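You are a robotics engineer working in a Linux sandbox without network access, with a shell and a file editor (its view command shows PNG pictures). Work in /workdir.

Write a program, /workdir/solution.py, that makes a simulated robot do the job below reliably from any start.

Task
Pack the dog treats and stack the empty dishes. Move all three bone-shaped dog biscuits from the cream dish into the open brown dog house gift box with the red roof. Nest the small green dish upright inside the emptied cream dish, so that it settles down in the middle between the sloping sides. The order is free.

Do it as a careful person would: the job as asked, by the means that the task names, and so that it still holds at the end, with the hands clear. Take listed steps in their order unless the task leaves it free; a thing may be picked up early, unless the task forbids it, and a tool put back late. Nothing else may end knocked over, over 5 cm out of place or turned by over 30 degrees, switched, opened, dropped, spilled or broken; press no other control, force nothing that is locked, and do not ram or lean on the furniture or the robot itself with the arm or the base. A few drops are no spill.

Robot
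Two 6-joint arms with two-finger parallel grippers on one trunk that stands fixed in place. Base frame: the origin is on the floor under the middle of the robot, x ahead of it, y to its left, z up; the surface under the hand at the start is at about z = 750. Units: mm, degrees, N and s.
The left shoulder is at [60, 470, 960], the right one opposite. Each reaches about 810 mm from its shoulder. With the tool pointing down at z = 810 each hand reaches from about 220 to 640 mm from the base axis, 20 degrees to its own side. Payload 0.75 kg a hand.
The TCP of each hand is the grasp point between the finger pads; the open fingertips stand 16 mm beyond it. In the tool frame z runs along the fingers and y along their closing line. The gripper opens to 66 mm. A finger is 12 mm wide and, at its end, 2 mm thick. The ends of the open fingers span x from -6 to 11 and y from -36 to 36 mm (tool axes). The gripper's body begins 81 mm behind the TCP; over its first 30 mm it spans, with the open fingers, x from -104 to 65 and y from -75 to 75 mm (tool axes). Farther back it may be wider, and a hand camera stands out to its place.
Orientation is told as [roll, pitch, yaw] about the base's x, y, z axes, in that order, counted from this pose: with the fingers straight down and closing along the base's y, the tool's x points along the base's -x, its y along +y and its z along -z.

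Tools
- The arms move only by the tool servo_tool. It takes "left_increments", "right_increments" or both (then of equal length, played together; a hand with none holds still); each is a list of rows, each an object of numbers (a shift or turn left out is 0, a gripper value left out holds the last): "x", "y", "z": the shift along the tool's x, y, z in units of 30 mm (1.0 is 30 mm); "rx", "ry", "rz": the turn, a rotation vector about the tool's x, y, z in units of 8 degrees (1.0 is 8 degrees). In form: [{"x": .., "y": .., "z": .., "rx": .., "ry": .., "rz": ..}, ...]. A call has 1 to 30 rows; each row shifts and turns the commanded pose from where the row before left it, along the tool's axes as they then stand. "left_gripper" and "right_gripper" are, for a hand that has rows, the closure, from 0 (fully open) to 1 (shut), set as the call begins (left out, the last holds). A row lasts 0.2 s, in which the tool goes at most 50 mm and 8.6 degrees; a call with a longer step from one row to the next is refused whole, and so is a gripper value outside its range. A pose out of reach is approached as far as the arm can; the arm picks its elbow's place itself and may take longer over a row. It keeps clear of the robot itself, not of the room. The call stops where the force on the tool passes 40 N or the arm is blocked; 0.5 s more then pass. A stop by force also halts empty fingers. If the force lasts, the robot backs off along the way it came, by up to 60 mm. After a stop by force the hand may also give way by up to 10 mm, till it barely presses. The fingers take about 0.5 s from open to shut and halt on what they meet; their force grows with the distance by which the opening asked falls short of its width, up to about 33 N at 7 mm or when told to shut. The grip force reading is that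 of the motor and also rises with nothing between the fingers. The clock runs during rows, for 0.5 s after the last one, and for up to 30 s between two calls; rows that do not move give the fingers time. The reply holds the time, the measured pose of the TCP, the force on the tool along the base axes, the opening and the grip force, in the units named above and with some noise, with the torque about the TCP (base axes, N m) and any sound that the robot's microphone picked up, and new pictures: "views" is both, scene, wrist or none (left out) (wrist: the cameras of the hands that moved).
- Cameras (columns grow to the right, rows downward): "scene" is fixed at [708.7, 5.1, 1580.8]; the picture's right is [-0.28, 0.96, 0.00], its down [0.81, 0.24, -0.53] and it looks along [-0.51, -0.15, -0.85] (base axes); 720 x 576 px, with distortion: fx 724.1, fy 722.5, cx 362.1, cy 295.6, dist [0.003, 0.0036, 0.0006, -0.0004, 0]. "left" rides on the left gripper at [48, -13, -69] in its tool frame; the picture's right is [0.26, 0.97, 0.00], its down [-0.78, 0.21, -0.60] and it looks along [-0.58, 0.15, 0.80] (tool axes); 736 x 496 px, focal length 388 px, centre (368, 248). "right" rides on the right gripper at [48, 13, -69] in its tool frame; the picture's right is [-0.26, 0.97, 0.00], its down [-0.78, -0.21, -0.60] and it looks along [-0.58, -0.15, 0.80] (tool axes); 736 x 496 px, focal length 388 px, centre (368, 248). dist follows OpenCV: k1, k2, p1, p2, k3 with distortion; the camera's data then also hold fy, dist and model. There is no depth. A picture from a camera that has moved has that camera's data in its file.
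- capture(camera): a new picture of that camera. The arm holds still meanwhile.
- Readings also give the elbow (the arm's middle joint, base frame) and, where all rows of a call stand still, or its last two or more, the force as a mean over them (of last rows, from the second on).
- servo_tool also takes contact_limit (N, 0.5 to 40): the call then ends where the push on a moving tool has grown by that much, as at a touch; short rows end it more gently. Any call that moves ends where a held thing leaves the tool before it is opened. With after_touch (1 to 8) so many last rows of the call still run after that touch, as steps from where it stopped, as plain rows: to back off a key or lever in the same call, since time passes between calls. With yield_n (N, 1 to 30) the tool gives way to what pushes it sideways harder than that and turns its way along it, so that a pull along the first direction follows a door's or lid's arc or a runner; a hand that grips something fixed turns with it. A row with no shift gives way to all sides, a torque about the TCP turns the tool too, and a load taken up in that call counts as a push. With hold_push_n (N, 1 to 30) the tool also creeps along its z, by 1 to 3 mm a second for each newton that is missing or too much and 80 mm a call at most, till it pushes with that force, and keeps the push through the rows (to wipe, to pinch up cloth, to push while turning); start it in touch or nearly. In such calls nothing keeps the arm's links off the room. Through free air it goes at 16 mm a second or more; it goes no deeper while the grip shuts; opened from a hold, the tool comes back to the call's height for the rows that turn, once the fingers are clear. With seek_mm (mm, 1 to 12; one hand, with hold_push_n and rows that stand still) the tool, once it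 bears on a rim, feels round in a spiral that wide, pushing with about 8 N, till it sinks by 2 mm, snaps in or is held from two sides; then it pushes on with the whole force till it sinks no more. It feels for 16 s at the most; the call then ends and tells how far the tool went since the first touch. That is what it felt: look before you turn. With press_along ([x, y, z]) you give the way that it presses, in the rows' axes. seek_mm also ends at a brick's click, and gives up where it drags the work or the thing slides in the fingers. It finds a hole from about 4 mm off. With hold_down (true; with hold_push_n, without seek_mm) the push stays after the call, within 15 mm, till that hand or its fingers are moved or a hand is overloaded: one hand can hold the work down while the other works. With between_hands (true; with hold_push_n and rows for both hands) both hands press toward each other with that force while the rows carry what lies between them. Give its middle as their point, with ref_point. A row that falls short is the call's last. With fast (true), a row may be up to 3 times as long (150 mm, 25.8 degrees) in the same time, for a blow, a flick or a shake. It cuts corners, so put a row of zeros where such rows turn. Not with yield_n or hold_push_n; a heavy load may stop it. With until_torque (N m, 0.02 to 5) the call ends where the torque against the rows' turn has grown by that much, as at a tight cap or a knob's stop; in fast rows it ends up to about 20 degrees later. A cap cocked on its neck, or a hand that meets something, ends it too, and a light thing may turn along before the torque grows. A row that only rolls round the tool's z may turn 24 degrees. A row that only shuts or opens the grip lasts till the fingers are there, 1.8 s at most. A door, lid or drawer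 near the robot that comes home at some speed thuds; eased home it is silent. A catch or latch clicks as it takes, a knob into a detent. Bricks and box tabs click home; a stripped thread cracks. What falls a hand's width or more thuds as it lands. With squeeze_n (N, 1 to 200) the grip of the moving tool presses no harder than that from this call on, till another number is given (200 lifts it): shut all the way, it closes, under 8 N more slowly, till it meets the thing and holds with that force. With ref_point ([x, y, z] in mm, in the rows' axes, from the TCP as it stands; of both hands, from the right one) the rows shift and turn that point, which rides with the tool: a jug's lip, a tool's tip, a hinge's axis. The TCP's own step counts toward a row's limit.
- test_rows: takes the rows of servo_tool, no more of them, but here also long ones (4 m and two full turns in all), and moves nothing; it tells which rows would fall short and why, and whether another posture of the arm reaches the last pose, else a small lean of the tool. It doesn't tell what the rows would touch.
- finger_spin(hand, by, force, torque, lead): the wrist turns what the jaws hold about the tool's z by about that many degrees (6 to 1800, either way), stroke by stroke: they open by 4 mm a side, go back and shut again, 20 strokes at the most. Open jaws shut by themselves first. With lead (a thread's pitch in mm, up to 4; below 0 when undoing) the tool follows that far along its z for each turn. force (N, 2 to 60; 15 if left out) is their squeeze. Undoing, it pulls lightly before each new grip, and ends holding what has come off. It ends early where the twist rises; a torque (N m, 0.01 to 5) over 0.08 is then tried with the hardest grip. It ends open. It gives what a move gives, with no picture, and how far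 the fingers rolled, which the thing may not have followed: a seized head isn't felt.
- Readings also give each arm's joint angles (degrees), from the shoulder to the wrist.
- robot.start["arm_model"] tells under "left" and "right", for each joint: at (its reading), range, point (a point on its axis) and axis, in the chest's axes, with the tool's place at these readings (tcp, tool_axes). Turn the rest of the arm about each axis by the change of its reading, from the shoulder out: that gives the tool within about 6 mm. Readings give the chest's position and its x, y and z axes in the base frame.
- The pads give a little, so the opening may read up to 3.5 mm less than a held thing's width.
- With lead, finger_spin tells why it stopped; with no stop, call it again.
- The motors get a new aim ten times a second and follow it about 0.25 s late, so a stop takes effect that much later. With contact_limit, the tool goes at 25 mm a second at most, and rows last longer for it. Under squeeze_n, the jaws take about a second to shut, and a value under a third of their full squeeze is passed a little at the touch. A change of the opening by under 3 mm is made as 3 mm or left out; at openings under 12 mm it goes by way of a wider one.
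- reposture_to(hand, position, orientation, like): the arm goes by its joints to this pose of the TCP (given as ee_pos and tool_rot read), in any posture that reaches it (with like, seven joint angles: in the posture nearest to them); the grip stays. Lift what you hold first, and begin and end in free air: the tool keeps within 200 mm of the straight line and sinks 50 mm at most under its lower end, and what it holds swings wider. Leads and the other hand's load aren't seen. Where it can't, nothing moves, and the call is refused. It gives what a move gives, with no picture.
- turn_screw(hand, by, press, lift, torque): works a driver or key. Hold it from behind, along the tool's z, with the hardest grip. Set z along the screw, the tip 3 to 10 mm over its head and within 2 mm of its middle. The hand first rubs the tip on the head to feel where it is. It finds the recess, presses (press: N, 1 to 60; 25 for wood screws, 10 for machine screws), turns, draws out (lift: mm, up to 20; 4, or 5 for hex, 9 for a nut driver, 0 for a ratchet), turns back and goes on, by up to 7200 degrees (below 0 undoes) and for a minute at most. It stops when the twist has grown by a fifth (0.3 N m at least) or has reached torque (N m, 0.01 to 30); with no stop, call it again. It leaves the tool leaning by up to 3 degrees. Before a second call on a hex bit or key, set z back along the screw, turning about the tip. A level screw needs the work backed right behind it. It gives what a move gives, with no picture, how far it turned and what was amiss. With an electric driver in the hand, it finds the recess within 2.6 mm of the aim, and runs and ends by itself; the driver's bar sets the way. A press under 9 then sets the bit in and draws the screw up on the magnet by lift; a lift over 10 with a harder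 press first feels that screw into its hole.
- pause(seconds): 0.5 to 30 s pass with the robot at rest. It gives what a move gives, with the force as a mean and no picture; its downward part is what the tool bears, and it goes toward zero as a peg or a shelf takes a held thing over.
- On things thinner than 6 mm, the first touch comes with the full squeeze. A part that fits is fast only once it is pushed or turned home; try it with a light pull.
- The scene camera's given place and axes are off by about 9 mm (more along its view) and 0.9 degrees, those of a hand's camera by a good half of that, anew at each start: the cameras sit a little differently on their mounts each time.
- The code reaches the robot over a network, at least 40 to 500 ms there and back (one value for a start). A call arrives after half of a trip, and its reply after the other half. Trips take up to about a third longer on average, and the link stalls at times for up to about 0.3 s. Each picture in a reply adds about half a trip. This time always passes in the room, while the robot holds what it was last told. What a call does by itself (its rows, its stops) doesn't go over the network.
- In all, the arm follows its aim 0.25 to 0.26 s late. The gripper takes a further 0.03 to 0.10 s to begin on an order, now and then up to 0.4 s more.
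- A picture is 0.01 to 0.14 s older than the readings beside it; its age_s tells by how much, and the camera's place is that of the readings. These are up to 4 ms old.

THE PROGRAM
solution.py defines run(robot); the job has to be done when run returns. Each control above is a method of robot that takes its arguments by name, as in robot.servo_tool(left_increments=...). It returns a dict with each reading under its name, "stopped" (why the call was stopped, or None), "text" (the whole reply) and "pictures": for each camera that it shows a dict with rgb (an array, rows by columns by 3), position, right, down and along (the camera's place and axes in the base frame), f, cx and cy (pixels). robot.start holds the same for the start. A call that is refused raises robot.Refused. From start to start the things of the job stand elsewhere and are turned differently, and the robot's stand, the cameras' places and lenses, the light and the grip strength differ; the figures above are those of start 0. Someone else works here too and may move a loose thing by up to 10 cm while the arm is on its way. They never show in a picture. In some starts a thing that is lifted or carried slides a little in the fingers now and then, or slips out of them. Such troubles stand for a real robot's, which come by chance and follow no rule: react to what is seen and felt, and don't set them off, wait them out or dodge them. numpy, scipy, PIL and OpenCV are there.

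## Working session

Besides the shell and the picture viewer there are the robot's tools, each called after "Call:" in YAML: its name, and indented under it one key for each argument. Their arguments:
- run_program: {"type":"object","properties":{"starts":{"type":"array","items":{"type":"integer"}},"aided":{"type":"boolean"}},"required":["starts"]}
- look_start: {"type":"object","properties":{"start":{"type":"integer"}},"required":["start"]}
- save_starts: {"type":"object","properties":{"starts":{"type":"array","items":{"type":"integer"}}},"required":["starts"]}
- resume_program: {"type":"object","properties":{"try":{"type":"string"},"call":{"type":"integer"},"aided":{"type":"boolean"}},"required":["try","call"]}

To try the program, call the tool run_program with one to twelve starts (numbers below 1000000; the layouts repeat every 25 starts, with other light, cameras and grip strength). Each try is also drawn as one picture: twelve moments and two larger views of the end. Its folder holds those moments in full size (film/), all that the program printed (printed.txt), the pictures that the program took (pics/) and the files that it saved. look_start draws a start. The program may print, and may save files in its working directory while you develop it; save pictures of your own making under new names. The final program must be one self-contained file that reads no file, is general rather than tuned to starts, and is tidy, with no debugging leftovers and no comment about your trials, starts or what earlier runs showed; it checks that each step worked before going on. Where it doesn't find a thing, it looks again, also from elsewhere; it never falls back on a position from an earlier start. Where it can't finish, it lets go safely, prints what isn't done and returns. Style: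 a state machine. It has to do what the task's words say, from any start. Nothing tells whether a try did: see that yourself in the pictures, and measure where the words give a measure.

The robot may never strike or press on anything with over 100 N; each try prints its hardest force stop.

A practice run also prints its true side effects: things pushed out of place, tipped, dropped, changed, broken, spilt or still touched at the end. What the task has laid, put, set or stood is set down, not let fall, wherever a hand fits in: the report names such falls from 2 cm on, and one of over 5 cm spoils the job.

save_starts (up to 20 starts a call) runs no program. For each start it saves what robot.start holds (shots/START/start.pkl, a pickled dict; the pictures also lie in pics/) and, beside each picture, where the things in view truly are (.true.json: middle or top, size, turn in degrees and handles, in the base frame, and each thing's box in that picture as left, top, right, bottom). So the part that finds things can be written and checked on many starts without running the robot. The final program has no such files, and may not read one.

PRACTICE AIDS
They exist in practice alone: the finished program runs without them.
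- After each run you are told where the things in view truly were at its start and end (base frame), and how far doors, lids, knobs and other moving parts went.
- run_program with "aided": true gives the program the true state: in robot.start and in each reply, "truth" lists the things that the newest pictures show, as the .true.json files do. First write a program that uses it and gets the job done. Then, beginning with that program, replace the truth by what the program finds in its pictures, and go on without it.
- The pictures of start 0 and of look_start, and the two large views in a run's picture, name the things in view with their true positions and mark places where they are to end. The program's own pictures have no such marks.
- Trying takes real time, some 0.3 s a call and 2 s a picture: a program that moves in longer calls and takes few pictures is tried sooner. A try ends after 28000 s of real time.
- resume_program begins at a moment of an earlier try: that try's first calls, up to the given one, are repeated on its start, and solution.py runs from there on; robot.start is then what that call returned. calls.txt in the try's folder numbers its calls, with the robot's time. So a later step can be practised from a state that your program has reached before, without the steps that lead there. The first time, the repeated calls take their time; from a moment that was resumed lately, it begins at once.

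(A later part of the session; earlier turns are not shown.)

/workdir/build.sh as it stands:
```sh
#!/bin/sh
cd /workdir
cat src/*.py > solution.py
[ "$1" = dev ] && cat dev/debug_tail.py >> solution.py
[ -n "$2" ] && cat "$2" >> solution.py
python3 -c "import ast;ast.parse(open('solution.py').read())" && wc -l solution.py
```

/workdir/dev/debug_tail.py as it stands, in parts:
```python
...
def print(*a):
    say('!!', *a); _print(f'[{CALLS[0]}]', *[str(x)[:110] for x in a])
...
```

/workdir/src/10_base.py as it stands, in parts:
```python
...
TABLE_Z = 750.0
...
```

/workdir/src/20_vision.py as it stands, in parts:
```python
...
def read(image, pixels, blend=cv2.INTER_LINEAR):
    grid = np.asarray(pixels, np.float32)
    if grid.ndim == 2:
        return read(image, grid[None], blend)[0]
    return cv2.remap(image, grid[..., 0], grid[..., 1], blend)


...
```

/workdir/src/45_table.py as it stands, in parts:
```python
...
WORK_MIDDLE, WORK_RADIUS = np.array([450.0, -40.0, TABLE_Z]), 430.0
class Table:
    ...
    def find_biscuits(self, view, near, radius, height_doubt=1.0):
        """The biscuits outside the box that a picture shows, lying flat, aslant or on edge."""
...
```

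View /tmp/a.png

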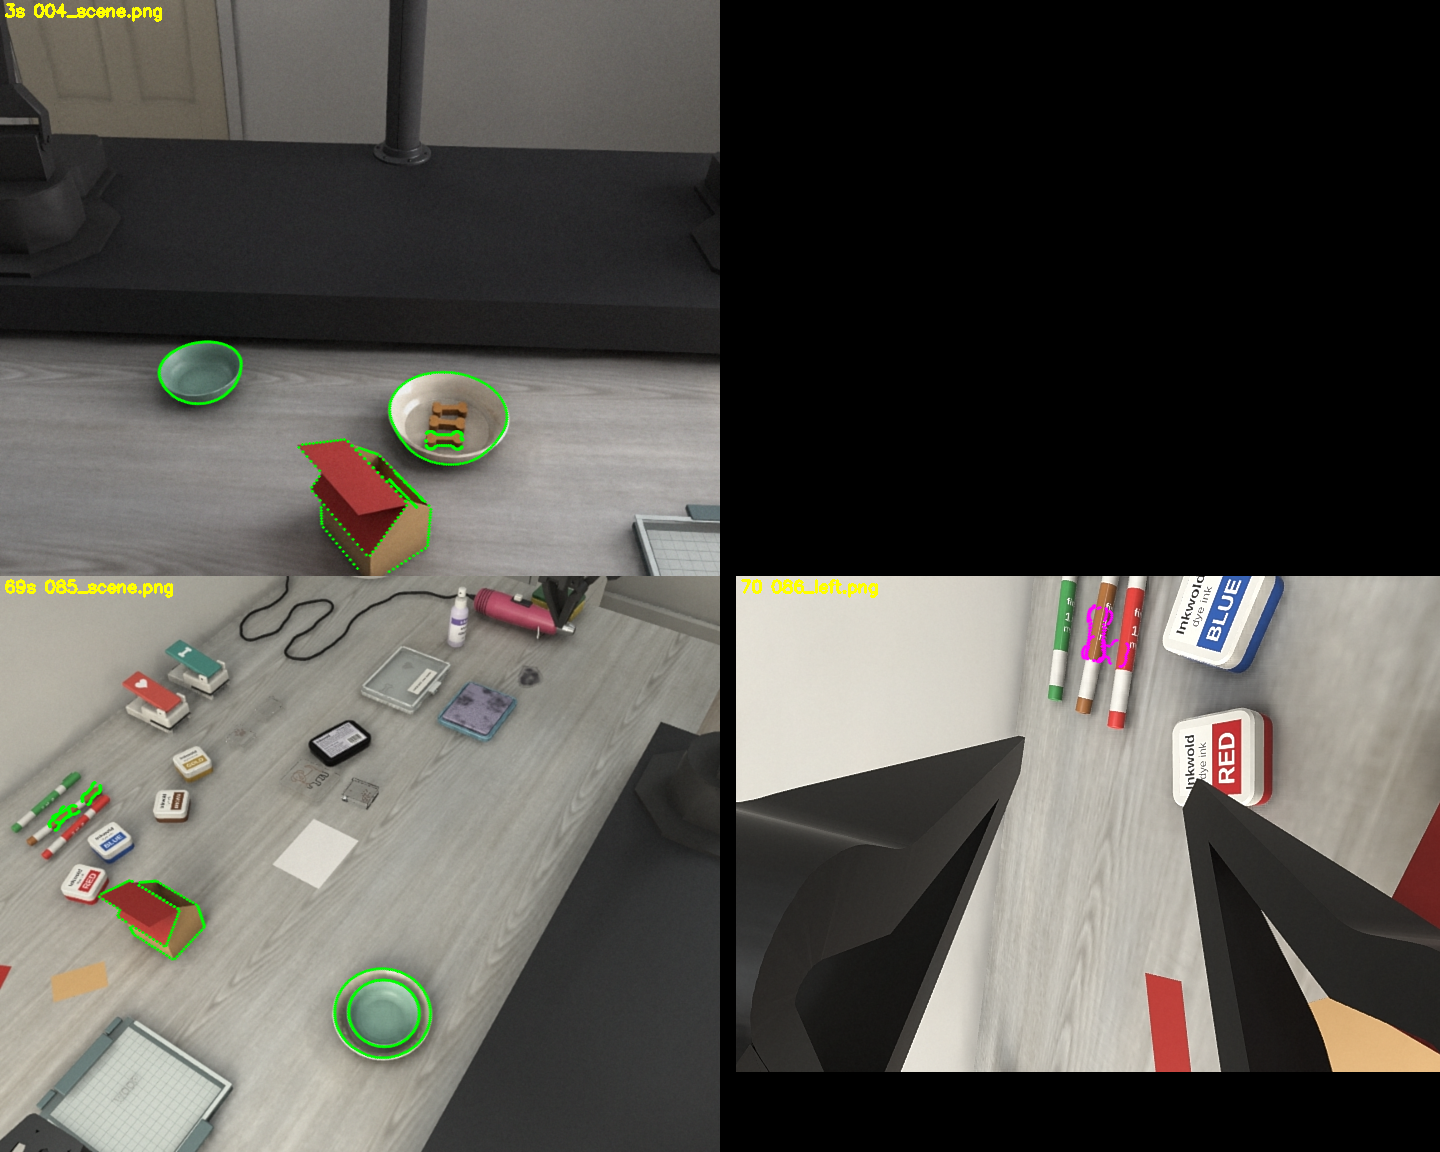

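```bash
cd /workdir && cat > dev/ed.py <<'E'
def sub(f,a,b):
    f='/workdir/src/'+[x for x in __import__('os').listdir('/workdir/src') if x.startswith(str(f))][0]
    s=open(f).read(); assert s.count(a)==1,(f,s.count(a),a); open(f,'w').write(s.replace(a,b))
E
python3 - <<'E'
from dev.ed import sub
sub(45,"WORK_MIDDLE, WORK_RADIUS = np.array([450.0, -40.0, TABLE_Z]), 430.0","WORK_MIDDLE, WORK_RADIUS, BISCUIT_RADIUS = np.array([450.0, -40.0, TABLE_Z]), 430.0, 320.0")
sub(45,"self.find_biscuits(view, WORK_MIDDLE, WORK_RADIUS)","self.find_biscuits(view, WORK_MIDDLE, BISCUIT_RADIUS)")
sub(45,"BOX.corners), border=2)","BOX.corners), border=4)")
E
cat > dev/stats.py <<'E'
"""python3 -m dev.stats PREFIX : margins per run"""
import sys,glob,re,pickle,numpy as np
np.set_printoptions(precision=1,suppress=True,linewidth=220)
for pre in sys.argv[1:]:
  for run in sorted(glob.glob(f'runs/{pre}*')):
    try: L=open(run+'/log.txt').read().split('\n')
    except Exception: continue
    state=None;sup={};F=0;err={};depth=[];lean=[];bz=[];costs=[];extra=[]
    for l in L:
        if l.startswith('##'): state=l[3:]
        m=re.match(r'\s+(found|again x\d+) (\w+) .*sup ([\d.]+) shown ([\d.]+)',l)
        if m:
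            k=m[2][:3]+('' if m[1]=='found' else "'"); sup[k]=min(sup.get(k,9),float(m[3]))
        m=re.match(r'\[\d+\].*err \[(.*?)\].*F \[(.*?)\]',l)
        if m:
            e=np.array(m[1].split(),float);f=np.array(m[2].split(),float);F=max(F,np.linalg.norm(f))
            if state in('take_biscuit','release_biscuit','take_dish','set_dish'): err.setdefault(state,[]).append(e)
        m=re.match(r'\s+load (\w+) \[(.*?)\] z \[(.*?)\] *(depth (.*))?',l)
        if m:
            z=np.array(m[3].split(),float);p=np.array(m[2].split(),float)
            if m[1]!='True': extra.append('noload@'+state)
            if m[5]: depth.append(float(m[5]));lean.append(np.degrees(np.arctan2(abs(z[1]),-z[2])))
            elif state=='take_biscuit': bz.append(p[2])
        m=re.match(r'\s+plan cost (\d+)',l)
        if m: costs.append(int(m[1]))
        if 'TEXT' in l: extra.append(l.strip()[5:70])
        if l.startswith('!! Set'): extra.append(l[12:50])
    print(run[5:],' '.join(f'{k}{v*100:.0f}' for k,v in sorted(sup.items())),f'|F{F:.0f} cost{max(costs or [0])} bz',np.array(bz),'dep',np.array(depth[:1]+depth[-1:]),'lean',np.array(lean[-1:]),extra)
E
./build.sh dev; python3 -m dev.stats 011
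```

```text
1653 solution.py
011_start100 BIS89 BIS'68 BOX94 BOX'87 CRE92 CRE'100 GRE98 GRE'74 |F32 cost40 bz [13.7 13.6 13.6] dep [16.7 18.1] lean [24.5] ['noload@reach_box']
011_start106 BIS89 BIS'73 BOX99 BOX'88 CRE92 CRE'69 GRE95 GRE'71 |F31 cost71 bz [13.8 14.2 14.5] dep [15.1 15.5] lean [20.6] []
011_start109 BIS96 BIS'80 BOX98 BOX'97 CRE94 CRE'91 GRE96 GRE'82 |F30 cost57 bz [13.8 13.9 13.8] dep [17.5 18. ] lean [25.1] ['there is no safe grip on the green dis', 'there is no biscuit where one was expe']
011_start111 BIS94 BIS'72 BOX98 BOX'96 CRE84 CRE'100 GRE88 GRE'85 |F30 cost44 bz [14.2 13.8 14.4] dep [16.8 16.5] lean [21.2] ['noload@reach_box', 'noload@reach_box', 'noload@reach_box', 'there is no biscuit where one was expe']
011_start115 BIS95 BIS'92 BOX94 BOX'100 CRE89 CRE'99 GRE92 GRE'79 |F25 cost53 bz [13.4 14.6 15. ] dep [16.7 17.7] lean [22.5] ['noload@take_biscuit', "None ['heard: thud']"]
011_start122 BIS93 BIS'86 BOX96 BOX'98 CRE91 CRE'100 GRE80 GRE'94 |F30 cost53 bz [13.4 13.3 13.6] dep [16.8 16.4] lean [20.5] ['the green dish is no longer where it w']
```

```bash
cd /workdir && grep -h -B2 -A1 "load False" runs/011_start1{00,11,15}/log.txt | cut -c1-170; grep -B6 -A6 thud runs/011_start115/log.txt | cut -c1-170
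```

```text
[12] t=39 r to [495.9 -76.  848.5] err [-0.6 -1.2 -1.9] rot 0.3 q [ 39.  49.  56.  11.  68. -70.] F [-3. -3.  5.] op 35.6 9.9
      AGAIN FAILED x4 BISCUIT [496.4 -77.7 832.4] d [-0.2  0.1 -0.3] yaw 13.2 tilt 15.2 sup 0.39 shown 0.78
      load False [ 3.9 -0.4 13.4] z [  1.6  -0.6 -57.3] 
      again x1 BOX [492.1 -57.  750.2] d [ 0.3 -0.6 -0.1] yaw 13.0 tilt 0.3 sup 0.87 shown 0.57
--
[12] t=42 l to [418.7  -1.  844.4] err [-0.7 -0.1 -0.3] rot 0.2 q [-53.  44.  65.   1.  54.  -5.] F [-11.  13.   2.] op 35.4 11.3
      AGAIN FAILED x4 BISCUIT [418.7  -2.2 830.1] d [-0.1 -0.1 -0.1] yaw 40.7 tilt 16.6 sup 0.50 shown 0.74
      load False [ 2.8  0.3 13.7] z [ -0.8   1.5 -57.3] 
      again x1 BOX [433.  -18.9 750.2] d [0.1 0.2 0.4] yaw -142.5 tilt 0.3 sup 0.99 shown 0.47
--
[24] t=76 l to [420.5  -3.  847.9] err [-1.6  1.4 -2.5] rot 0.6 q [-53.  48.  57.  -0.  64.  -1.] F [-14.  19.   3.] op 35.4 9.7
      AGAIN FAILED x4 BISCUIT [418.5  -1.7 831.2] d [-0. -0. -0.] yaw 39.2 tilt 11.9 sup 0.39 shown 0.74
      load False [ 3.1  0.3 13.8] z [ -0.5   1.5 -57.3] 
      again x1 BOX [432.9 -18.8 750.3] d [-0.1  0.4  0.1] yaw -142.5 tilt 0.5 sup 0.98 shown 0.52
--
[36] t=109 l to [420.4  -1.6 846.4] err [-0.5  1.3 -1.9] rot 0.5 q [-53.  48.  57.   1.  63.  -6.] F [-15.  18.   2.] op 35.4 9.8
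      AGAIN FAILED x4 BISCUIT [420.5  -1.  830.7] d [-0.2  0.3  0.3] yaw 41.6 tilt 8.7 sup 0.39 shown 0.78
      load False [ 1.6  0.3 14.1] z [ -4.2   1.7 -57.1] 
      again x1 BOX [432.9 -18.9 750.6] d [-0.2  0.2  0.4] yaw -142.5 tilt 0.5 sup 0.96 shown 0.51
--
[10] t=35 l to [332.8  56.4 819.8] err [ 1.8 -1.8  2.3] rot 0.4 q [-57.  38.  79.   2.  63. -59.] F [ 0.  1. -8.] op 35.4 10.9
      AGAIN FAILED x4 BISCUIT [330.2  54.6 809. ] d [-0.5  0.1  0.3] yaw 83.5 tilt 5.1 sup 0.45 shown 0.75
      load False [ 4.   0.  13.4] z [  0.    0.  -57.3] 
## reach_box
      again x1 BOX [619.7 139.5 751.2] d [0.3 0.3 0.3] yaw 93.7 tilt 0.5 sup 1.00 shown 0.49
## release_biscuit
   truth {'dog biscu': [(627.0, 142.0, 852.0, -84.0, 31), (350.0, 51.0, 761.0, -94.0, 0), (372.0, 46.0, 761.0, -88.0, 0)]}
[13] t=46 l to [626.3 144.8 866.8] err [-2.3 -1.3 -1.8] rot 0.5 q [-34.  49.  56.  18.  47. -49.] F [-20.  13.   1.] op 35.4 11.9
   truth {'dog biscu': [(634.0, 141.0, 844.0, -84.0, 31), (350.0, 51.0, 761.0, -94.0, 0), (372.0, 46.0, 761.0, -88.0, 0)]}
[14] t=48 l to [631.9 143.7 857.4] err [-0.6 -1.5 -0.2] rot 0.3 q [-34.  51.  53.  17.  47. -48.] F [-18.  12.   0.] op 35.4 11.8
   TEXT None ['heard: thud']
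   truth {'dog biscu': [(640.0, 140.0, 755.0, -70.0, 0), (350.0, 51.0, 761.0, -94.0, 0), (372.0, 46.0, 761.0, -88.0, 0)]}
[16] t=52 l to [606.7 148.9 899.3] err [ 0.6 -1.1 -2.6] rot 0.4 q [-35.  43.  62.  18.  47. -49.] F [ 20. -12.  -3.] op 44.4 0.1
      again x1 BOX [619.2 139.3 750.6] d [-0.5 -0.2 -0.6] yaw 93.8 tilt 0.5 sup 1.00 shown 0.45
## reach_biscuit
[17] t=58 l to [ 271.3   29.4 1008. ] err [1.1 2.1 1.9] rot 0.8 q [-68.  25.  66.   8.  88. -67.] F [ 1. -2. -7.] op 44.4 0.0
      found CREAM [349.4  48.4 749.2]  yaw 0.5 tilt 1.8 sup 0.93 shown 1.00
```

Call:
run_program:
  starts: [101,102,104,105,110,112,113,114,116,117,118,119]
  aided: true

```text
start 101: the program ran to its end; ended at 210 s after 66 calls; force stops 0; side effects: none; picture: runs/012_start101/film.png
truly, at the start (base frame, mm): dog biscuit middle [378.0, -46.0, 761.0], turned -87.0 degrees; dog house gift box middle [542.0, -132.0, 794.0], turned 157.0 degrees; dog biscuit middle [400.0, -50.0, 761.0], turned -94.0 degrees; dog biscuit middle [422.0, -54.0, 761.0], turned -88.0 degrees; bead dish middle [458.0, -255.0, 765.0], turned -87.0 degrees; treat dish middle [400.0, -50.0, 766.0], turned -90.0 degrees; gift box roof middle [533.0, -152.0, 850.0], turned to 200.0 degrees (shut 0.0, open 200.0)
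truly, at the end (base frame, mm): dog biscuit middle [546.0, -116.0, 755.0], turned -27.0 degrees; dog house gift box middle [542.0, -132.0, 794.0], turned 157.0 degrees; dog biscuit middle [544.0, -111.0, 764.0], turned 155.0 degrees; dog biscuit middle [546.0, -114.0, 773.0], turned -22.0 degrees; bead dish middle [398.0, -56.0, 772.0], turned -93.0 degrees; treat dish middle [398.0, -56.0, 766.0], turned -87.0 degrees; cream card middle [540.0, 380.0, 750.0], its own corners [[500.0, 430.0, 750.0], [507.0, 325.0, 750.0], [581.0, 330.0, 750.0], [573.0, 435.0, 750.0]], 100% lying open; kraft card middle [550.0, 510.0, 750.0], its own corners [[518.0, 565.0, 750.0], [509.0, 461.0, 750.0], [582.0, 454.0, 750.0], [592.0, 559.0, 750.0]], 100% lying open; gift box roof middle [533.0, -152.0, 850.0], turned to 200.0 degrees (shut 0.0, open 200.0); stamp scrubbing pad middle [570.0, -660.0, 757.0], turned -90.0 degrees
truly, parts that move: gift box roof turns from 0 (shut) to 200 (open) degrees: 200 at the start, 200 to 200 on the way, 200 at the end; stamping platform lid turns from 0 (shut) to 180 (open) degrees: -0.3 at the start, -0.3 to -0.3 on the way, -0.3 at the end
[32] Setback: the biscuit is no longer where it was
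[66] Done: the biscuits are in the box and the green dish is nested in the cream dish.
calls 66 real s 257 cpu s 18

start 102: the program ran to its end; ended at 227 s after 83 calls; force stops 0; side effects: none; picture: runs/012_start102/film.png
truly, at the start (base frame, mm): dog biscuit middle [328.0, -46.0, 761.0], turned -87.0 degrees; dog house gift box middle [531.0, -37.0, 794.0], turned -136.0 degrees; dog biscuit middle [350.0, -50.0, 761.0], turned -94.0 degrees; dog biscuit middle [372.0, -54.0, 761.0], turned -88.0 degrees; bead dish middle [343.0, -317.0, 765.0], turned 76.0 degrees; treat dish middle [350.0, -50.0, 766.0], turned -90.0 degrees; gift box roof middle [546.0, -53.0, 850.0], turned to 200.0 degrees (shut 0.0, open 200.0); white card scrap middle [583.0, -239.0, 750.0], its own corners [[541.0, -185.0, 750.0], [541.0, -293.0, 750.0], [625.0, -294.0, 750.0], [625.0, -186.0, 750.0]], 100% lying open; stamping platform lid middle [545.0, 190.0, 764.0], turned to -0.3 degrees (shut 0.0, open 180.0); small acrylic block middle [586.0, -370.0, 762.0], turned -85.0 degrees; stamping platform middle [549.0, 190.0, 759.0], turned -90.0 degrees; woof word stamp middle [565.0, 185.0, 760.0], turned 90.0 degrees
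truly, at the end (base frame, mm): dog biscuit middle [528.0, -16.0, 773.0], turned 51.0 degrees; dog house gift box middle [531.0, -37.0, 794.0], turned -135.0 degrees; dog biscuit middle [523.0, -19.0, 755.0], turned 52.0 degrees; dog biscuit middle [520.0, -22.0, 764.0], turned 48.0 degrees; bead dish middle [342.0, -49.0, 772.0], turned 91.0 degrees; treat dish middle [347.0, -48.0, 766.0], turned -89.0 degrees; cream card middle [490.0, 380.0, 750.0], its own corners [[449.0, 430.0, 750.0], [457.0, 325.0, 750.0], [531.0, 330.0, 750.0], [523.0, 435.0, 750.0]], 100% lying open; kraft card middle [500.0, 510.0, 750.0], its own corners [[468.0, 566.0, 750.0], [459.0, 461.0, 750.0], [532.0, 454.0, 750.0], [541.0, 559.0, 750.0]], 100% lying open; stamp scrubbing pad middle [520.0, -660.0, 757.0], turned -90.0 degrees; blue card blank middle [650.0, 460.0, 750.0], its own corners [[572.0, 562.0, 750.0], [580.0, 352.0, 750.0], [728.0, 358.0, 750.0], [720.0, 568.0, 750.0]], 100% lying open; stamping platform lid middle [545.0, 190.0, 764.0], turned to -0.3 degrees (shut 0.0, open 180.0)
truly, parts that move: gift box roof turns from 0 (shut) to 200 (open) degrees: 200 at the start, 200 to 200 on the way, 200 at the end; stamping platform lid turns from 0 (shut) to 180 (open) degrees: -0.3 at the start, -0.3 to -0.3 on the way, -0.3 at the end
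[34] Setback: the biscuit is no longer where it was
[83] Done: the biscuits are in the box and the green dish is nested in the cream dish.
calls 83 real s 299 cpu s 21

start 104: the program ran to its end; ended at 201 s after 61 calls; force stops 0; side effects: none; picture: runs/012_start104/film.png
truly, at the start (base frame, mm): dog biscuit middle [328.0, 54.0, 761.0], turned -87.0 degrees; dog house gift box middle [566.0, 46.0, 794.0], turned 164.0 degrees; dog biscuit middle [350.0, 50.0, 761.0], turned -94.0 degrees; dog biscuit middle [372.0, 46.0, 761.0], turned -88.0 degrees; bead dish middle [367.0, -222.0, 765.0], turned 61.0 degrees; treat dish middle [350.0, 50.0, 766.0], turned -90.0 degrees; gift box roof middle [560.0, 25.0, 850.0], turned to 200.0 degrees (shut 0.0, open 200.0); stamping platform lid middle [545.0, 290.0, 764.0], turned to -0.3 degrees (shut 0.0, open 180.0); stamping platform middle [549.0, 290.0, 759.0], turned -90.0 degrees; woof word stamp middle [565.0, 285.0, 760.0], turned 90.0 degrees; white card scrap middle [583.0, -140.0, 750.0], its own corners [[541.0, -85.0, 750.0], [541.0, -193.0, 750.0], [625.0, -194.0, 750.0], [625.0, -86.0, 750.0]], 100% lying open
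truly, at the end (base frame, mm): dog biscuit middle [572.0, 56.0, 755.0], turned -12.0 degrees; dog house gift box middle [565.0, 46.0, 794.0], turned 165.0 degrees; dog biscuit middle [587.0, 60.0, 764.0], turned -25.0 degrees; dog biscuit middle [577.0, 57.0, 773.0], turned -14.0 degrees; bead dish middle [348.0, 53.0, 772.0], turned 98.0 degrees; treat dish middle [347.0, 52.0, 766.0], turned -86.0 degrees; cream card middle [490.0, 480.0, 750.0], its own corners [[450.0, 530.0, 750.0], [457.0, 425.0, 750.0], [531.0, 430.0, 750.0], [523.0, 535.0, 750.0]], 100% lying open; stamp scrubbing pad middle [520.0, -560.0, 757.0], turned -90.0 degrees; kraft card middle [500.0, 610.0, 750.0], its own corners [[468.0, 665.0, 750.0], [459.0, 561.0, 750.0], [532.0, 554.0, 750.0], [542.0, 659.0, 750.0]], 100% lying open; stamping platform lid middle [545.0, 290.0, 764.0], turned to -0.3 degrees (shut 0.0, open 180.0); stamping platform middle [549.0, 290.0, 759.0], turned -90.0 degrees; woof word stamp middle [565.0, 285.0, 760.0], turned 90.0 degrees; small acrylic block middle [586.0, -270.0, 762.0], turned -85.0 degrees
truly, parts that move: gift box roof turns from 0 (shut) to 200 (open) degrees: 200 at the start, 200 to 200 on the way, 200 at the end; stamping platform lid turns from 0 (shut) to 180 (open) degrees: -0.3 at the start, -0.3 to -0.3 on the way, -0.3 at the end
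[61] Done: the biscuits are in the box and the green dish is nested in the cream dish.
calls 61 real s 248 cpu s 16

start 105: the program ran to its end; ended at 379 s after 147 calls; force stops 0; side effects: none; picture: runs/012_start105/film.png
truly, at the start (base frame, mm): dog biscuit middle [328.0, 4.0, 761.0], turned -87.0 degrees; dog house gift box middle [507.0, 74.0, 794.0], turned 72.0 degrees; dog biscuit middle [350.0, 0.0, 761.0], turned -94.0 degrees; dog biscuit middle [372.0, -4.0, 761.0], turned -88.0 degrees; bead dish middle [355.0, -279.0, 765.0], turned 31.0 degrees; treat dish middle [350.0, 0.0, 766.0], turned -90.0 degrees; gift box roof middle [486.0, 80.0, 850.0], turned to 200.0 degrees (shut 0.0, open 200.0); white card scrap middle [583.0, -189.0, 750.0], its own corners [[541.0, -135.0, 750.0], [541.0, -243.0, 750.0], [625.0, -244.0, 750.0], [625.0, -136.0, 750.0]], 100% lying open; small acrylic block middle [586.0, -320.0, 762.0], turned -85.0 degrees; stamping platform lid middle [545.0, 240.0, 764.0], turned to -0.3 degrees (shut 0.0, open 180.0); stamping platform middle [549.0, 240.0, 759.0], turned -90.0 degrees; woof word stamp middle [565.0, 235.0, 760.0], turned 90.0 degrees
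truly, at the end (base frame, mm): dog house gift box middle [507.0, 74.0, 794.0], turned 72.0 degrees; dog biscuit middle [529.0, 74.0, 773.0], turned 73.0 degrees; bead dish middle [349.0, 9.0, 772.0], turned 111.0 degrees; treat dish middle [352.0, 11.0, 766.0], turned -91.0 degrees; stamp scrubbing pad middle [520.0, -610.0, 757.0], turned -90.0 degrees; small acrylic block middle [586.0, -320.0, 762.0], turned -85.0 degrees; stamping platform lid middle [545.0, 240.0, 764.0], turned to -0.3 degrees (shut 0.0, open 180.0); stamping platform middle [549.0, 240.0, 759.0], turned -90.0 degrees; woof word stamp middle [565.0, 235.0, 760.0], turned 90.0 degrees
truly, parts that move: gift box roof turns from 0 (shut) to 200 (open) degrees: 200 at the start, 200 to 200 on the way, 200 at the end; stamping platform lid turns from 0 (shut) to 180 (open) degrees: -0.3 at the start, -0.3 to -0.3 on the way, -0.3 at the end
[89] Setback: the green dish has slid too far in the fingers
[92] Setback: the cream dish is not where it was expected
[117] Setback: the green dish has slid too far in the fingers
[128] Setback: the green dish is no longer where it was
[147] Done: the biscuits are in the box and the green dish is nested in the cream dish.
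calls 147 real s 488 cpu s 35

start 110: the program ran to its end; ended at 206 s after 72 calls; force stops 0; side effects: none; picture: runs/012_start110/film.png
truly, at the start (base frame, mm): dog biscuit middle [328.0, 54.0, 761.0], turned -87.0 degrees; dog house gift box middle [537.0, 77.0, 794.0], turned 24.0 degrees; dog biscuit middle [350.0, 50.0, 761.0], turned -94.0 degrees; dog biscuit middle [372.0, 46.0, 761.0], turned -88.0 degrees; bead dish middle [337.0, -154.0, 765.0], turned -143.0 degrees; treat dish middle [350.0, 50.0, 766.0], turned -90.0 degrees; gift box roof middle [528.0, 97.0, 850.0], turned to 200.0 degrees (shut 0.0, open 200.0); stamping platform lid middle [545.0, 290.0, 764.0], turned to -0.3 degrees (shut 0.0, open 180.0); stamping platform middle [549.0, 290.0, 759.0], turned -90.0 degrees; woof word stamp middle [565.0, 285.0, 760.0], turned 90.0 degrees; cream card middle [490.0, 480.0, 750.0], its own corners [[450.0, 530.0, 750.0], [457.0, 425.0, 750.0], [531.0, 430.0, 750.0], [523.0, 535.0, 750.0]], 100% lying open; kraft card offcut middle [725.0, 210.0, 750.0], its own corners [[731.0, 250.0, 750.0], [688.0, 195.0, 750.0], [719.0, 170.0, 750.0], [762.0, 225.0, 750.0]], 100% lying open; white card scrap middle [583.0, -140.0, 750.0], its own corners [[541.0, -85.0, 750.0], [541.0, -193.0, 750.0], [625.0, -194.0, 750.0], [625.0, -86.0, 750.0]], 100% lying open
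truly, at the end (base frame, mm): dog biscuit middle [527.0, 75.0, 755.0], turned 166.0 degrees; dog house gift box middle [537.0, 77.0, 794.0], turned 24.0 degrees; bead dish middle [344.0, 47.0, 772.0], turned -90.0 degrees; treat dish middle [347.0, 48.0, 766.0], turned -88.0 degrees; cream card middle [490.0, 480.0, 750.0], its own corners [[450.0, 530.0, 750.0], [457.0, 425.0, 750.0], [531.0, 430.0, 750.0], [523.0, 535.0, 750.0]], 100% lying open; stamp scrubbing pad middle [520.0, -560.0, 757.0], turned -90.0 degrees; kraft card middle [500.0, 610.0, 750.0], its own corners [[468.0, 665.0, 750.0], [459.0, 561.0, 750.0], [532.0, 554.0, 750.0], [542.0, 659.0, 750.0]], 100% lying open; stamping platform lid middle [545.0, 290.0, 764.0], turned to -0.3 degrees (shut 0.0, open 180.0); stamping platform middle [549.0, 290.0, 759.0], turned -90.0 degrees; woof word stamp middle [565.0, 285.0, 760.0], turned 90.0 degrees; small acrylic block middle [586.0, -270.0, 762.0], turned -85.0 degrees
truly, parts that move: gift box roof turns from 0 (shut) to 200 (open) degrees: 200 at the start, 200 to 200 on the way, 200 at the end; stamping platform lid turns from 0 (shut) to 180 (open) degrees: -0.3 at the start, -0.3 to -0.3 on the way, -0.3 at the end
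[52] Setback: the green dish is no longer where it was
[72] Done: the biscuits are in the box and the green dish is nested in the cream dish.
calls 72 real s 262 cpu s 19

start 112: the program ran to its end; ended at 164 s after 61 calls; force stops 0; side effects: none; picture: runs/012_start112/film.png
truly, at the start (base frame, mm): dog biscuit middle [278.0, -46.0, 761.0], turned -87.0 degrees; dog house gift box middle [430.0, -22.0, 794.0], turned -48.0 degrees; dog biscuit middle [300.0, -50.0, 761.0], turned -94.0 degrees; dog biscuit middle [322.0, -54.0, 761.0], turned -88.0 degrees; bead dish middle [322.0, -188.0, 765.0], turned -12.0 degrees; treat dish middle [300.0, -50.0, 766.0], turned -90.0 degrees; gift box roof middle [445.0, -7.0, 850.0], turned to 200.0 degrees (shut 0.0, open 200.0); white card scrap middle [533.0, -239.0, 750.0], its own corners [[491.0, -185.0, 750.0], [491.0, -293.0, 750.0], [575.0, -294.0, 750.0], [575.0, -186.0, 750.0]], 100% lying open; small acrylic block middle [536.0, -370.0, 762.0], turned -85.0 degrees; stamping platform lid middle [495.0, 190.0, 764.0], turned to -0.3 degrees (shut 0.0, open 180.0); stamping platform middle [499.0, 190.0, 759.0], turned -90.0 degrees; woof word stamp middle [515.0, 185.0, 760.0], turned 90.0 degrees; dog stamp middle [622.0, -351.0, 769.0], turned -90.0 degrees; large acrylic block middle [623.0, -353.0, 758.0], turned 90.0 degrees
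truly, at the end (base frame, mm): dog house gift box middle [430.0, -22.0, 794.0], turned -48.0 degrees; dog biscuit middle [417.0, -37.0, 764.0], turned -47.0 degrees; dog biscuit middle [415.0, -31.0, 773.0], turned 129.0 degrees; bead dish middle [300.0, -49.0, 772.0], turned -25.0 degrees; treat dish middle [300.0, -46.0, 766.0], turned -90.0 degrees; kraft card middle [450.0, 510.0, 750.0], its own corners [[418.0, 566.0, 750.0], [409.0, 461.0, 750.0], [482.0, 454.0, 750.0], [491.0, 559.0, 750.0]], 100% lying open; cream card middle [440.0, 380.0, 750.0], its own corners [[399.0, 430.0, 750.0], [407.0, 325.0, 750.0], [481.0, 330.0, 750.0], [473.0, 435.0, 750.0]], 100% lying open; stamp scrubbing pad middle [470.0, -660.0, 757.0], turned -90.0 degrees; blue card blank middle [600.0, 460.0, 750.0], its own corners [[522.0, 562.0, 750.0], [530.0, 352.0, 750.0], [678.0, 358.0, 750.0], [670.0, 568.0, 750.0]], 100% lying open; black ink pad middle [630.0, -453.0, 760.0], turned -109.0 degrees; white card scrap middle [533.0, -239.0, 750.0], its own corners [[491.0, -185.0, 750.0], [491.0, -293.0, 750.0], [575.0, -294.0, 750.0], [575.0, -186.0, 750.0]], 100% lying open; black ink pad lid middle [630.0, -453.0, 755.0], turned -109.0 degrees; stamping platform lid middle [495.0, 190.0, 764.0], turned to -0.3 degrees (shut 0.0, open 180.0); stamping platform middle [499.0, 190.0, 759.0], turned -90.0 degrees; woof word stamp middle [515.0, 185.0, 760.0], turned 90.0 degrees
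truly, parts that move: gift box roof turns from 0 (shut) to 200 (open) degrees: 200 at the start, 200 to 200 on the way, 200 at the end; stamping platform lid turns from 0 (shut) to 180 (open) degrees: -0.3 at the start, -0.3 to -0.3 on the way, -0.3 at the end
[61] Done: the biscuits are in the box and the green dish is nested in the cream dish.
calls 61 real s 220 cpu s 16

start 113: the program ran to its end; ended at 211 s after 66 calls; force stops 0; side effects: none; picture: runs/012_start113/film.png
truly, at the start (base frame, mm): dog biscuit middle [378.0, 4.0, 761.0], turned -87.0 degrees; dog house gift box middle [570.0, 8.0, 794.0], turned -104.0 degrees; dog biscuit middle [400.0, 0.0, 761.0], turned -94.0 degrees; dog biscuit middle [422.0, -4.0, 761.0], turned -88.0 degrees; bead dish middle [401.0, -260.0, 765.0], turned 34.0 degrees; treat dish middle [400.0, 0.0, 766.0], turned -90.0 degrees; gift box roof middle [591.0, 3.0, 850.0], turned to 200.0 degrees (shut 0.0, open 200.0); stamping platform lid middle [595.0, 240.0, 764.0], turned to -0.3 degrees (shut 0.0, open 180.0); stamping platform middle [599.0, 240.0, 759.0], turned -90.0 degrees; woof word stamp middle [615.0, 235.0, 760.0], turned 90.0 degrees; white card scrap middle [633.0, -189.0, 750.0], its own corners [[591.0, -135.0, 750.0], [591.0, -243.0, 750.0], [675.0, -244.0, 750.0], [675.0, -136.0, 750.0]], 100% lying open; small acrylic block middle [636.0, -320.0, 762.0], turned -85.0 degrees
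truly, at the end (base frame, mm): dog biscuit middle [558.0, 22.0, 755.0], turned 72.0 degrees; dog house gift box middle [569.0, 8.0, 794.0], turned -105.0 degrees; dog biscuit middle [542.0, 22.0, 759.0], turned 76.0 degrees; dog biscuit middle [563.0, 14.0, 764.0], turned 41.0 degrees; bead dish middle [401.0, -3.0, 772.0], turned 71.0 degrees; treat dish middle [398.0, -1.0, 766.0], turned -88.0 degrees; cream card middle [540.0, 430.0, 750.0], its own corners [[499.0, 480.0, 750.0], [507.0, 375.0, 750.0], [581.0, 380.0, 750.0], [573.0, 485.0, 750.0]], 100% lying open; kraft card middle [550.0, 560.0, 750.0], its own corners [[518.0, 616.0, 750.0], [509.0, 511.0, 750.0], [582.0, 504.0, 750.0], [591.0, 609.0, 750.0]], 100% lying open; stamp scrubbing pad middle [570.0, -610.0, 757.0], turned -90.0 degrees; small acrylic block middle [636.0, -320.0, 762.0], turned -85.0 degrees
truly, parts that move: gift box roof turns from 0 (shut) to 200 (open) degrees: 200 at the start, 200 to 200 on the way, 200 at the end; stamping platform lid turns from 0 (shut) to 180 (open) degrees: -0.3 at the start, -0.3 to -0.3 on the way, -0.3 at the end
[66] Done: the biscuits are in the box and the green dish is nested in the cream dish.
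calls 66 real s 251 cpu s 15

start 114: the program ran to its end; ended at 196 s after 65 calls; force stops 0; side effects: none; picture: runs/012_start114/film.png
truly, at the start (base frame, mm): dog biscuit middle [328.0, -46.0, 761.0], turned -87.0 degrees; dog house gift box middle [559.0, -33.0, 794.0], turned 20.0 degrees; dog biscuit middle [350.0, -50.0, 761.0], turned -94.0 degrees; dog biscuit middle [372.0, -54.0, 761.0], turned -88.0 degrees; bead dish middle [361.0, -231.0, 765.0], turned -24.0 degrees; treat dish middle [350.0, -50.0, 766.0], turned -90.0 degrees; gift box roof middle [551.0, -13.0, 850.0], turned to 200.0 degrees (shut 0.0, open 200.0); stamping platform lid middle [545.0, 190.0, 764.0], turned to -0.3 degrees (shut 0.0, open 180.0); stamping platform middle [549.0, 190.0, 759.0], turned -90.0 degrees; woof word stamp middle [565.0, 185.0, 760.0], turned 90.0 degrees
truly, at the end (base frame, mm): dog biscuit middle [570.0, -39.0, 764.0], turned -5.0 degrees; dog house gift box middle [559.0, -33.0, 794.0], turned 20.0 degrees; dog biscuit middle [579.0, -58.0, 759.0], turned 20.0 degrees; dog biscuit middle [556.0, -42.0, 755.0], turned 8.0 degrees; bead dish middle [353.0, -42.0, 772.0], turned -27.0 degrees; treat dish middle [352.0, -42.0, 766.0], turned -90.0 degrees; cream card middle [490.0, 380.0, 750.0], its own corners [[450.0, 430.0, 750.0], [457.0, 325.0, 750.0], [531.0, 330.0, 750.0], [523.0, 435.0, 750.0]], 100% lying open; kraft card middle [500.0, 510.0, 750.0], its own corners [[468.0, 565.0, 750.0], [459.0, 461.0, 750.0], [532.0, 454.0, 750.0], [542.0, 559.0, 750.0]], 100% lying open; small acrylic block middle [586.0, -370.0, 762.0], turned -85.0 degrees; stamp scrubbing pad middle [520.0, -660.0, 757.0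], turned -90.0 degrees; blue card blank middle [650.0, 460.0, 750.0], its own corners [[572.0, 562.0, 750.0], [580.0, 352.0, 750.0], [728.0, 357.0, 750.0], [720.0, 567.0, 750.0]], 100% lying open
truly, parts that move: gift box roof turns from 0 (shut) to 200 (open) degrees: 200 at the start, 200 to 200 on the way, 200 at the end; stamping platform lid turns from 0 (shut) to 180 (open) degrees: -0.3 at the start, -0.3 to -0.3 on the way, -0.3 at the end
[65] Done: the biscuits are in the box and the green dish is nested in the cream dish.
calls 65 real s 247 cpu s 15

start 116: the program ran to its end; ended at 276 s after 98 calls; force stops 0; side effects: none; picture: runs/012_start116/film.png
truly, at the start (base frame, mm): dog biscuit middle [328.0, 4.0, 761.0], turned -87.0 degrees; dog house gift box middle [518.0, 70.0, 794.0], turned -133.0 degrees; dog biscuit middle [350.0, 0.0, 761.0], turned -94.0 degrees; dog biscuit middle [372.0, -4.0, 761.0], turned -88.0 degrees; bead dish middle [338.0, -177.0, 765.0], turned 122.0 degrees; treat dish middle [350.0, 0.0, 766.0], turned -90.0 degrees; gift box roof middle [533.0, 55.0, 850.0], turned to 200.0 degrees (shut 0.0, open 200.0); stamping platform lid middle [545.0, 240.0, 764.0], turned to -0.3 degrees (shut 0.0, open 180.0); stamping platform middle [549.0, 240.0, 759.0], turned -90.0 degrees; woof word stamp middle [565.0, 235.0, 760.0], turned 90.0 degrees
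truly, at the end (base frame, mm): dog house gift box middle [518.0, 70.0, 794.0], turned -133.0 degrees; dog biscuit middle [503.0, 79.0, 764.0], turned -131.0 degrees; dog biscuit middle [503.0, 81.0, 773.0], turned -129.0 degrees; bead dish middle [353.0, -10.0, 772.0], turned 151.0 degrees; treat dish middle [355.0, -8.0, 766.0], turned -94.0 degrees; cream card middle [490.0, 430.0, 750.0], its own corners [[449.0, 480.0, 750.0], [457.0, 375.0, 750.0], [531.0, 380.0, 750.0], [523.0, 485.0, 750.0]], 100% lying open; kraft card middle [500.0, 560.0, 750.0], its own corners [[468.0, 616.0, 750.0], [459.0, 511.0, 750.0], [532.0, 504.0, 750.0], [541.0, 609.0, 750.0]], 100% lying open; stamp scrubbing pad middle [520.0, -610.0, 757.0], turned -90.0 degrees; small acrylic block middle [586.0, -320.0, 762.0], turned -85.0 degrees; stamping platform lid middle [545.0, 240.0, 764.0], turned to -0.3 degrees (shut 0.0, open 180.0); stamping platform middle [549.0, 240.0, 759.0], turned -90.0 degrees; woof word stamp middle [565.0, 235.0, 760.0], turned 90.0 degrees; blue card blank middle [650.0, 510.0, 750.0], its own corners [[572.0, 612.0, 750.0], [580.0, 402.0, 750.0], [728.0, 408.0, 750.0], [720.0, 618.0, 750.0]], 100% lying open
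truly, parts that move: gift box roof turns from 0 (shut) to 200 (open) degrees: 200 at the start, 200 to 200 on the way, 200 at the end; stamping platform lid turns from 0 (shut) to 180 (open) degrees: -0.3 at the start, -0.3 to -0.3 on the way, -0.3 at the end
[32] Setback: the biscuit is no longer where it was
[74] Setback: the green dish has slid too far in the fingers
[98] Done: the biscuits are in the box and the green dish is nested in the cream dish.
calls 98 real s 338 cpu s 27

start 117: the program ran to its end; ended at 473 s after 120 calls; force stops 0; side effects: none; picture: runs/012_start117/film.png
truly, at the start (base frame, mm): dog biscuit middle [328.0, 4.0, 761.0], turned -87.0 degrees; dog house gift box middle [505.0, 36.0, 794.0], turned 37.0 degrees; dog biscuit middle [350.0, 0.0, 761.0], turned -94.0 degrees; dog biscuit middle [372.0, -4.0, 761.0], turned -88.0 degrees; bead dish middle [406.0, -233.0, 765.0], turned 47.0 degrees; treat dish middle [350.0, 0.0, 766.0], turned -90.0 degrees; gift box roof middle [492.0, 53.0, 850.0], turned to 200.0 degrees (shut 0.0, open 200.0); stamping platform lid middle [545.0, 240.0, 764.0], turned to -0.3 degrees (shut 0.0, open 180.0); stamping platform middle [549.0, 240.0, 759.0], turned -90.0 degrees; woof word stamp middle [565.0, 235.0, 760.0], turned 90.0 degrees; white card scrap middle [583.0, -189.0, 750.0], its own corners [[541.0, -135.0, 750.0], [541.0, -243.0, 750.0], [625.0, -244.0, 750.0], [625.0, -136.0, 750.0]], 100% lying open; cream card middle [490.0, 430.0, 750.0], its own corners [[449.0, 480.0, 750.0], [457.0, 375.0, 750.0], [531.0, 380.0, 750.0], [523.0, 485.0, 750.0]], 100% lying open
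truly, at the end (base frame, mm): dog biscuit middle [328.0, 4.0, 761.0], turned -87.0 degrees; dog house gift box middle [505.0, 36.0, 794.0], turned 37.0 degrees; dog biscuit middle [518.0, 19.0, 755.0], turned -144.0 degrees; dog biscuit middle [372.0, -4.0, 761.0], turned -88.0 degrees; bead dish middle [406.0, -233.0, 765.0], turned 47.0 degrees; treat dish middle [350.0, 0.0, 766.0], turned -90.0 degrees; cream card middle [490.0, 430.0, 750.0], its own corners [[449.0, 480.0, 750.0], [457.0, 375.0, 750.0], [531.0, 380.0, 750.0], [523.0, 485.0, 750.0]], 100% lying open; stamp scrubbing pad middle [520.0, -610.0, 757.0], turned -90.0 degrees; small acrylic block middle [586.0, -320.0, 762.0], turned -85.0 degrees; stamping platform lid middle [545.0, 240.0, 764.0], turned to -0.3 degrees (shut 0.0, open 180.0); stamping platform middle [549.0, 240.0, 759.0], turned -90.0 degrees; woof word stamp middle [565.0, 235.0, 760.0], turned 90.0 degrees
truly, parts that move: gift box roof turns from 0 (shut) to 200 (open) degrees: 200 at the start, 200 to 200 on the way, 200 at the end; stamping platform lid turns from 0 (shut) to 180 (open) degrees: -0.3 at the start, -0.3 to -0.3 on the way, -0.3 at the end
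[21] Setback: the biscuit is no longer where it was
[27] Setback: the biscuit is no longer where it was
[33] Setback: the biscuit is no longer where it was
[39] Setback: the biscuit is no longer where it was
[45] Setback: the biscuit is no longer where it was
[51] Setback: the biscuit is no longer where it was
[57] Setback: the biscuit is no longer where it was
[63] Setback: the biscuit is no longer where it was
[69] Setback: the biscuit is no longer where it was
[75] Setback: the biscuit is no longer where it was
[81] Setback: the biscuit is no longer where it was
[87] Setback: the biscuit is no longer where it was
[93] Setback: the biscuit is no longer where it was
[99] Setback: the biscuit is no longer where it was
[105] Setback: the biscuit is no longer where it was
[111] Setback: the biscuit is no longer where it was
[117] Setback: the biscuit is no longer where it was
[120] Not done: 2 of the biscuits still to be packed.
[120] Not done: the green dish is not nested in the cream dish.
calls 120 real s 492 cpu s 53

start 118: the program ran to its end; ended at 175 s after 63 calls; force stops 0; side effects: none; picture: runs/012_start118/film.png
truly, at the start (base frame, mm): dog biscuit middle [328.0, 54.0, 761.0], turned -87.0 degrees; dog house gift box middle [496.0, 3.0, 794.0], turned 37.0 degrees; dog biscuit middle [350.0, 50.0, 761.0], turned -94.0 degrees; dog biscuit middle [372.0, 46.0, 761.0], turned -88.0 degrees; bead dish middle [407.0, -129.0, 765.0], turned 104.0 degrees; treat dish middle [350.0, 50.0, 766.0], turned -90.0 degrees; gift box roof middle [483.0, 20.0, 850.0], turned to 200.0 degrees (shut 0.0, open 200.0); stamping platform lid middle [545.0, 290.0, 764.0], turned to -0.3 degrees (shut 0.0, open 180.0); white card scrap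 middle [583.0, -140.0, 750.0], its own corners [[541.0, -85.0, 750.0], [541.0, -193.0, 750.0], [625.0, -194.0, 750.0], [625.0, -86.0, 750.0]], 100% lying open; stamping platform middle [549.0, 290.0, 759.0], turned -90.0 degrees; small acrylic block middle [586.0, -270.0, 762.0], turned -85.0 degrees; woof word stamp middle [565.0, 285.0, 760.0], turned 90.0 degrees
truly, at the end (base frame, mm): dog house gift box middle [495.0, 3.0, 794.0], turned 36.0 degrees; dog biscuit middle [496.0, 18.0, 755.0], turned 33.0 degrees; bead dish middle [347.0, 58.0, 772.0], turned 150.0 degrees; treat dish middle [346.0, 57.0, 766.0], turned -89.0 degrees; cream card middle [490.0, 480.0, 750.0], its own corners [[450.0, 530.0, 750.0], [457.0, 425.0, 750.0], [531.0, 430.0, 750.0], [523.0, 535.0, 750.0]], 100% lying open; stamp scrubbing pad middle [520.0, -560.0, 757.0], turned -90.0 degrees; kraft card middle [500.0, 610.0, 750.0], its own corners [[468.0, 665.0, 750.0], [459.0, 561.0, 750.0], [532.0, 554.0, 750.0], [542.0, 659.0, 750.0]], 100% lying open; stamping platform lid middle [545.0, 290.0, 764.0], turned to -0.3 degrees (shut 0.0, open 180.0); stamping platform middle [549.0, 290.0, 759.0], turned -90.0 degrees; woof word stamp middle [565.0, 285.0, 760.0], turned 90.0 degrees; small acrylic block middle [586.0, -270.0, 762.0], turned -85.0 degrees
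truly, parts that move: gift box roof turns from 0 (shut) to 200 (open) degrees: 200 at the start, 200 to 200 on the way, 200 at the end; stamping platform lid turns from 0 (shut) to 180 (open) degrees: -0.3 at the start, -0.3 to -0.3 on the way, -0.3 at the end
[63] Done: the biscuits are in the box and the green dish is nested in the cream dish.
calls 63 real s 218 cpu s 16

start 119: the program ran to its end; ended at 178 s after 64 calls; force stops 0; side effects: none; picture: runs/012_start119/film.png
truly, at the start (base frame, mm): dog biscuit middle [328.0, 4.0, 761.0], turned -87.0 degrees; dog house gift box middle [489.0, 11.0, 794.0], turned -165.0 degrees; dog biscuit middle [350.0, 0.0, 761.0], turned -94.0 degrees; dog biscuit middle [372.0, -4.0, 761.0], turned -88.0 degrees; bead dish middle [310.0, -150.0, 765.0], turned -67.0 degrees; treat dish middle [350.0, 0.0, 766.0], turned -90.0 degrees; gift box roof middle [494.0, -10.0, 850.0], turned to 200.0 degrees (shut 0.0, open 200.0); stamping platform lid middle [545.0, 240.0, 764.0], turned to -0.3 degrees (shut 0.0, open 180.0); stamping platform middle [549.0, 240.0, 759.0], turned -90.0 degrees; woof word stamp middle [565.0, 235.0, 760.0], turned 90.0 degrees; cream card middle [490.0, 430.0, 750.0], its own corners [[449.0, 480.0, 750.0], [457.0, 375.0, 750.0], [531.0, 380.0, 750.0], [523.0, 485.0, 750.0]], 100% lying open
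truly, at the end (base frame, mm): dog house gift box middle [489.0, 11.0, 794.0], turned -165.0 degrees; dog biscuit middle [483.0, 31.0, 773.0], turned 15.0 degrees; bead dish middle [350.0, 0.0, 772.0], turned -54.0 degrees; treat dish middle [350.0, 1.0, 766.0], turned -90.0 degrees; stamp scrubbing pad middle [520.0, -610.0, 757.0], turned -90.0 degrees; small acrylic block middle [586.0, -320.0, 762.0], turned -85.0 degrees; stamping platform lid middle [545.0, 240.0, 764.0], turned to -0.3 degrees (shut 0.0, open 180.0); stamping platform middle [549.0, 240.0, 759.0], turned -90.0 degrees; woof word stamp middle [565.0, 235.0, 760.0], turned 90.0 degrees
truly, parts that move: gift box roof turns from 0 (shut) to 200 (open) degrees: 200 at the start, 200 to 200 on the way, 200 at the end; stamping platform lid turns from 0 (shut) to 180 (open) degrees: -0.3 at the start, -0.3 to -0.3 on the way, -0.3 at the end
[64] Done: the biscuits are in the box and the green dish is nested in the cream dish.
calls 64 real s 224 cpu s 15
```

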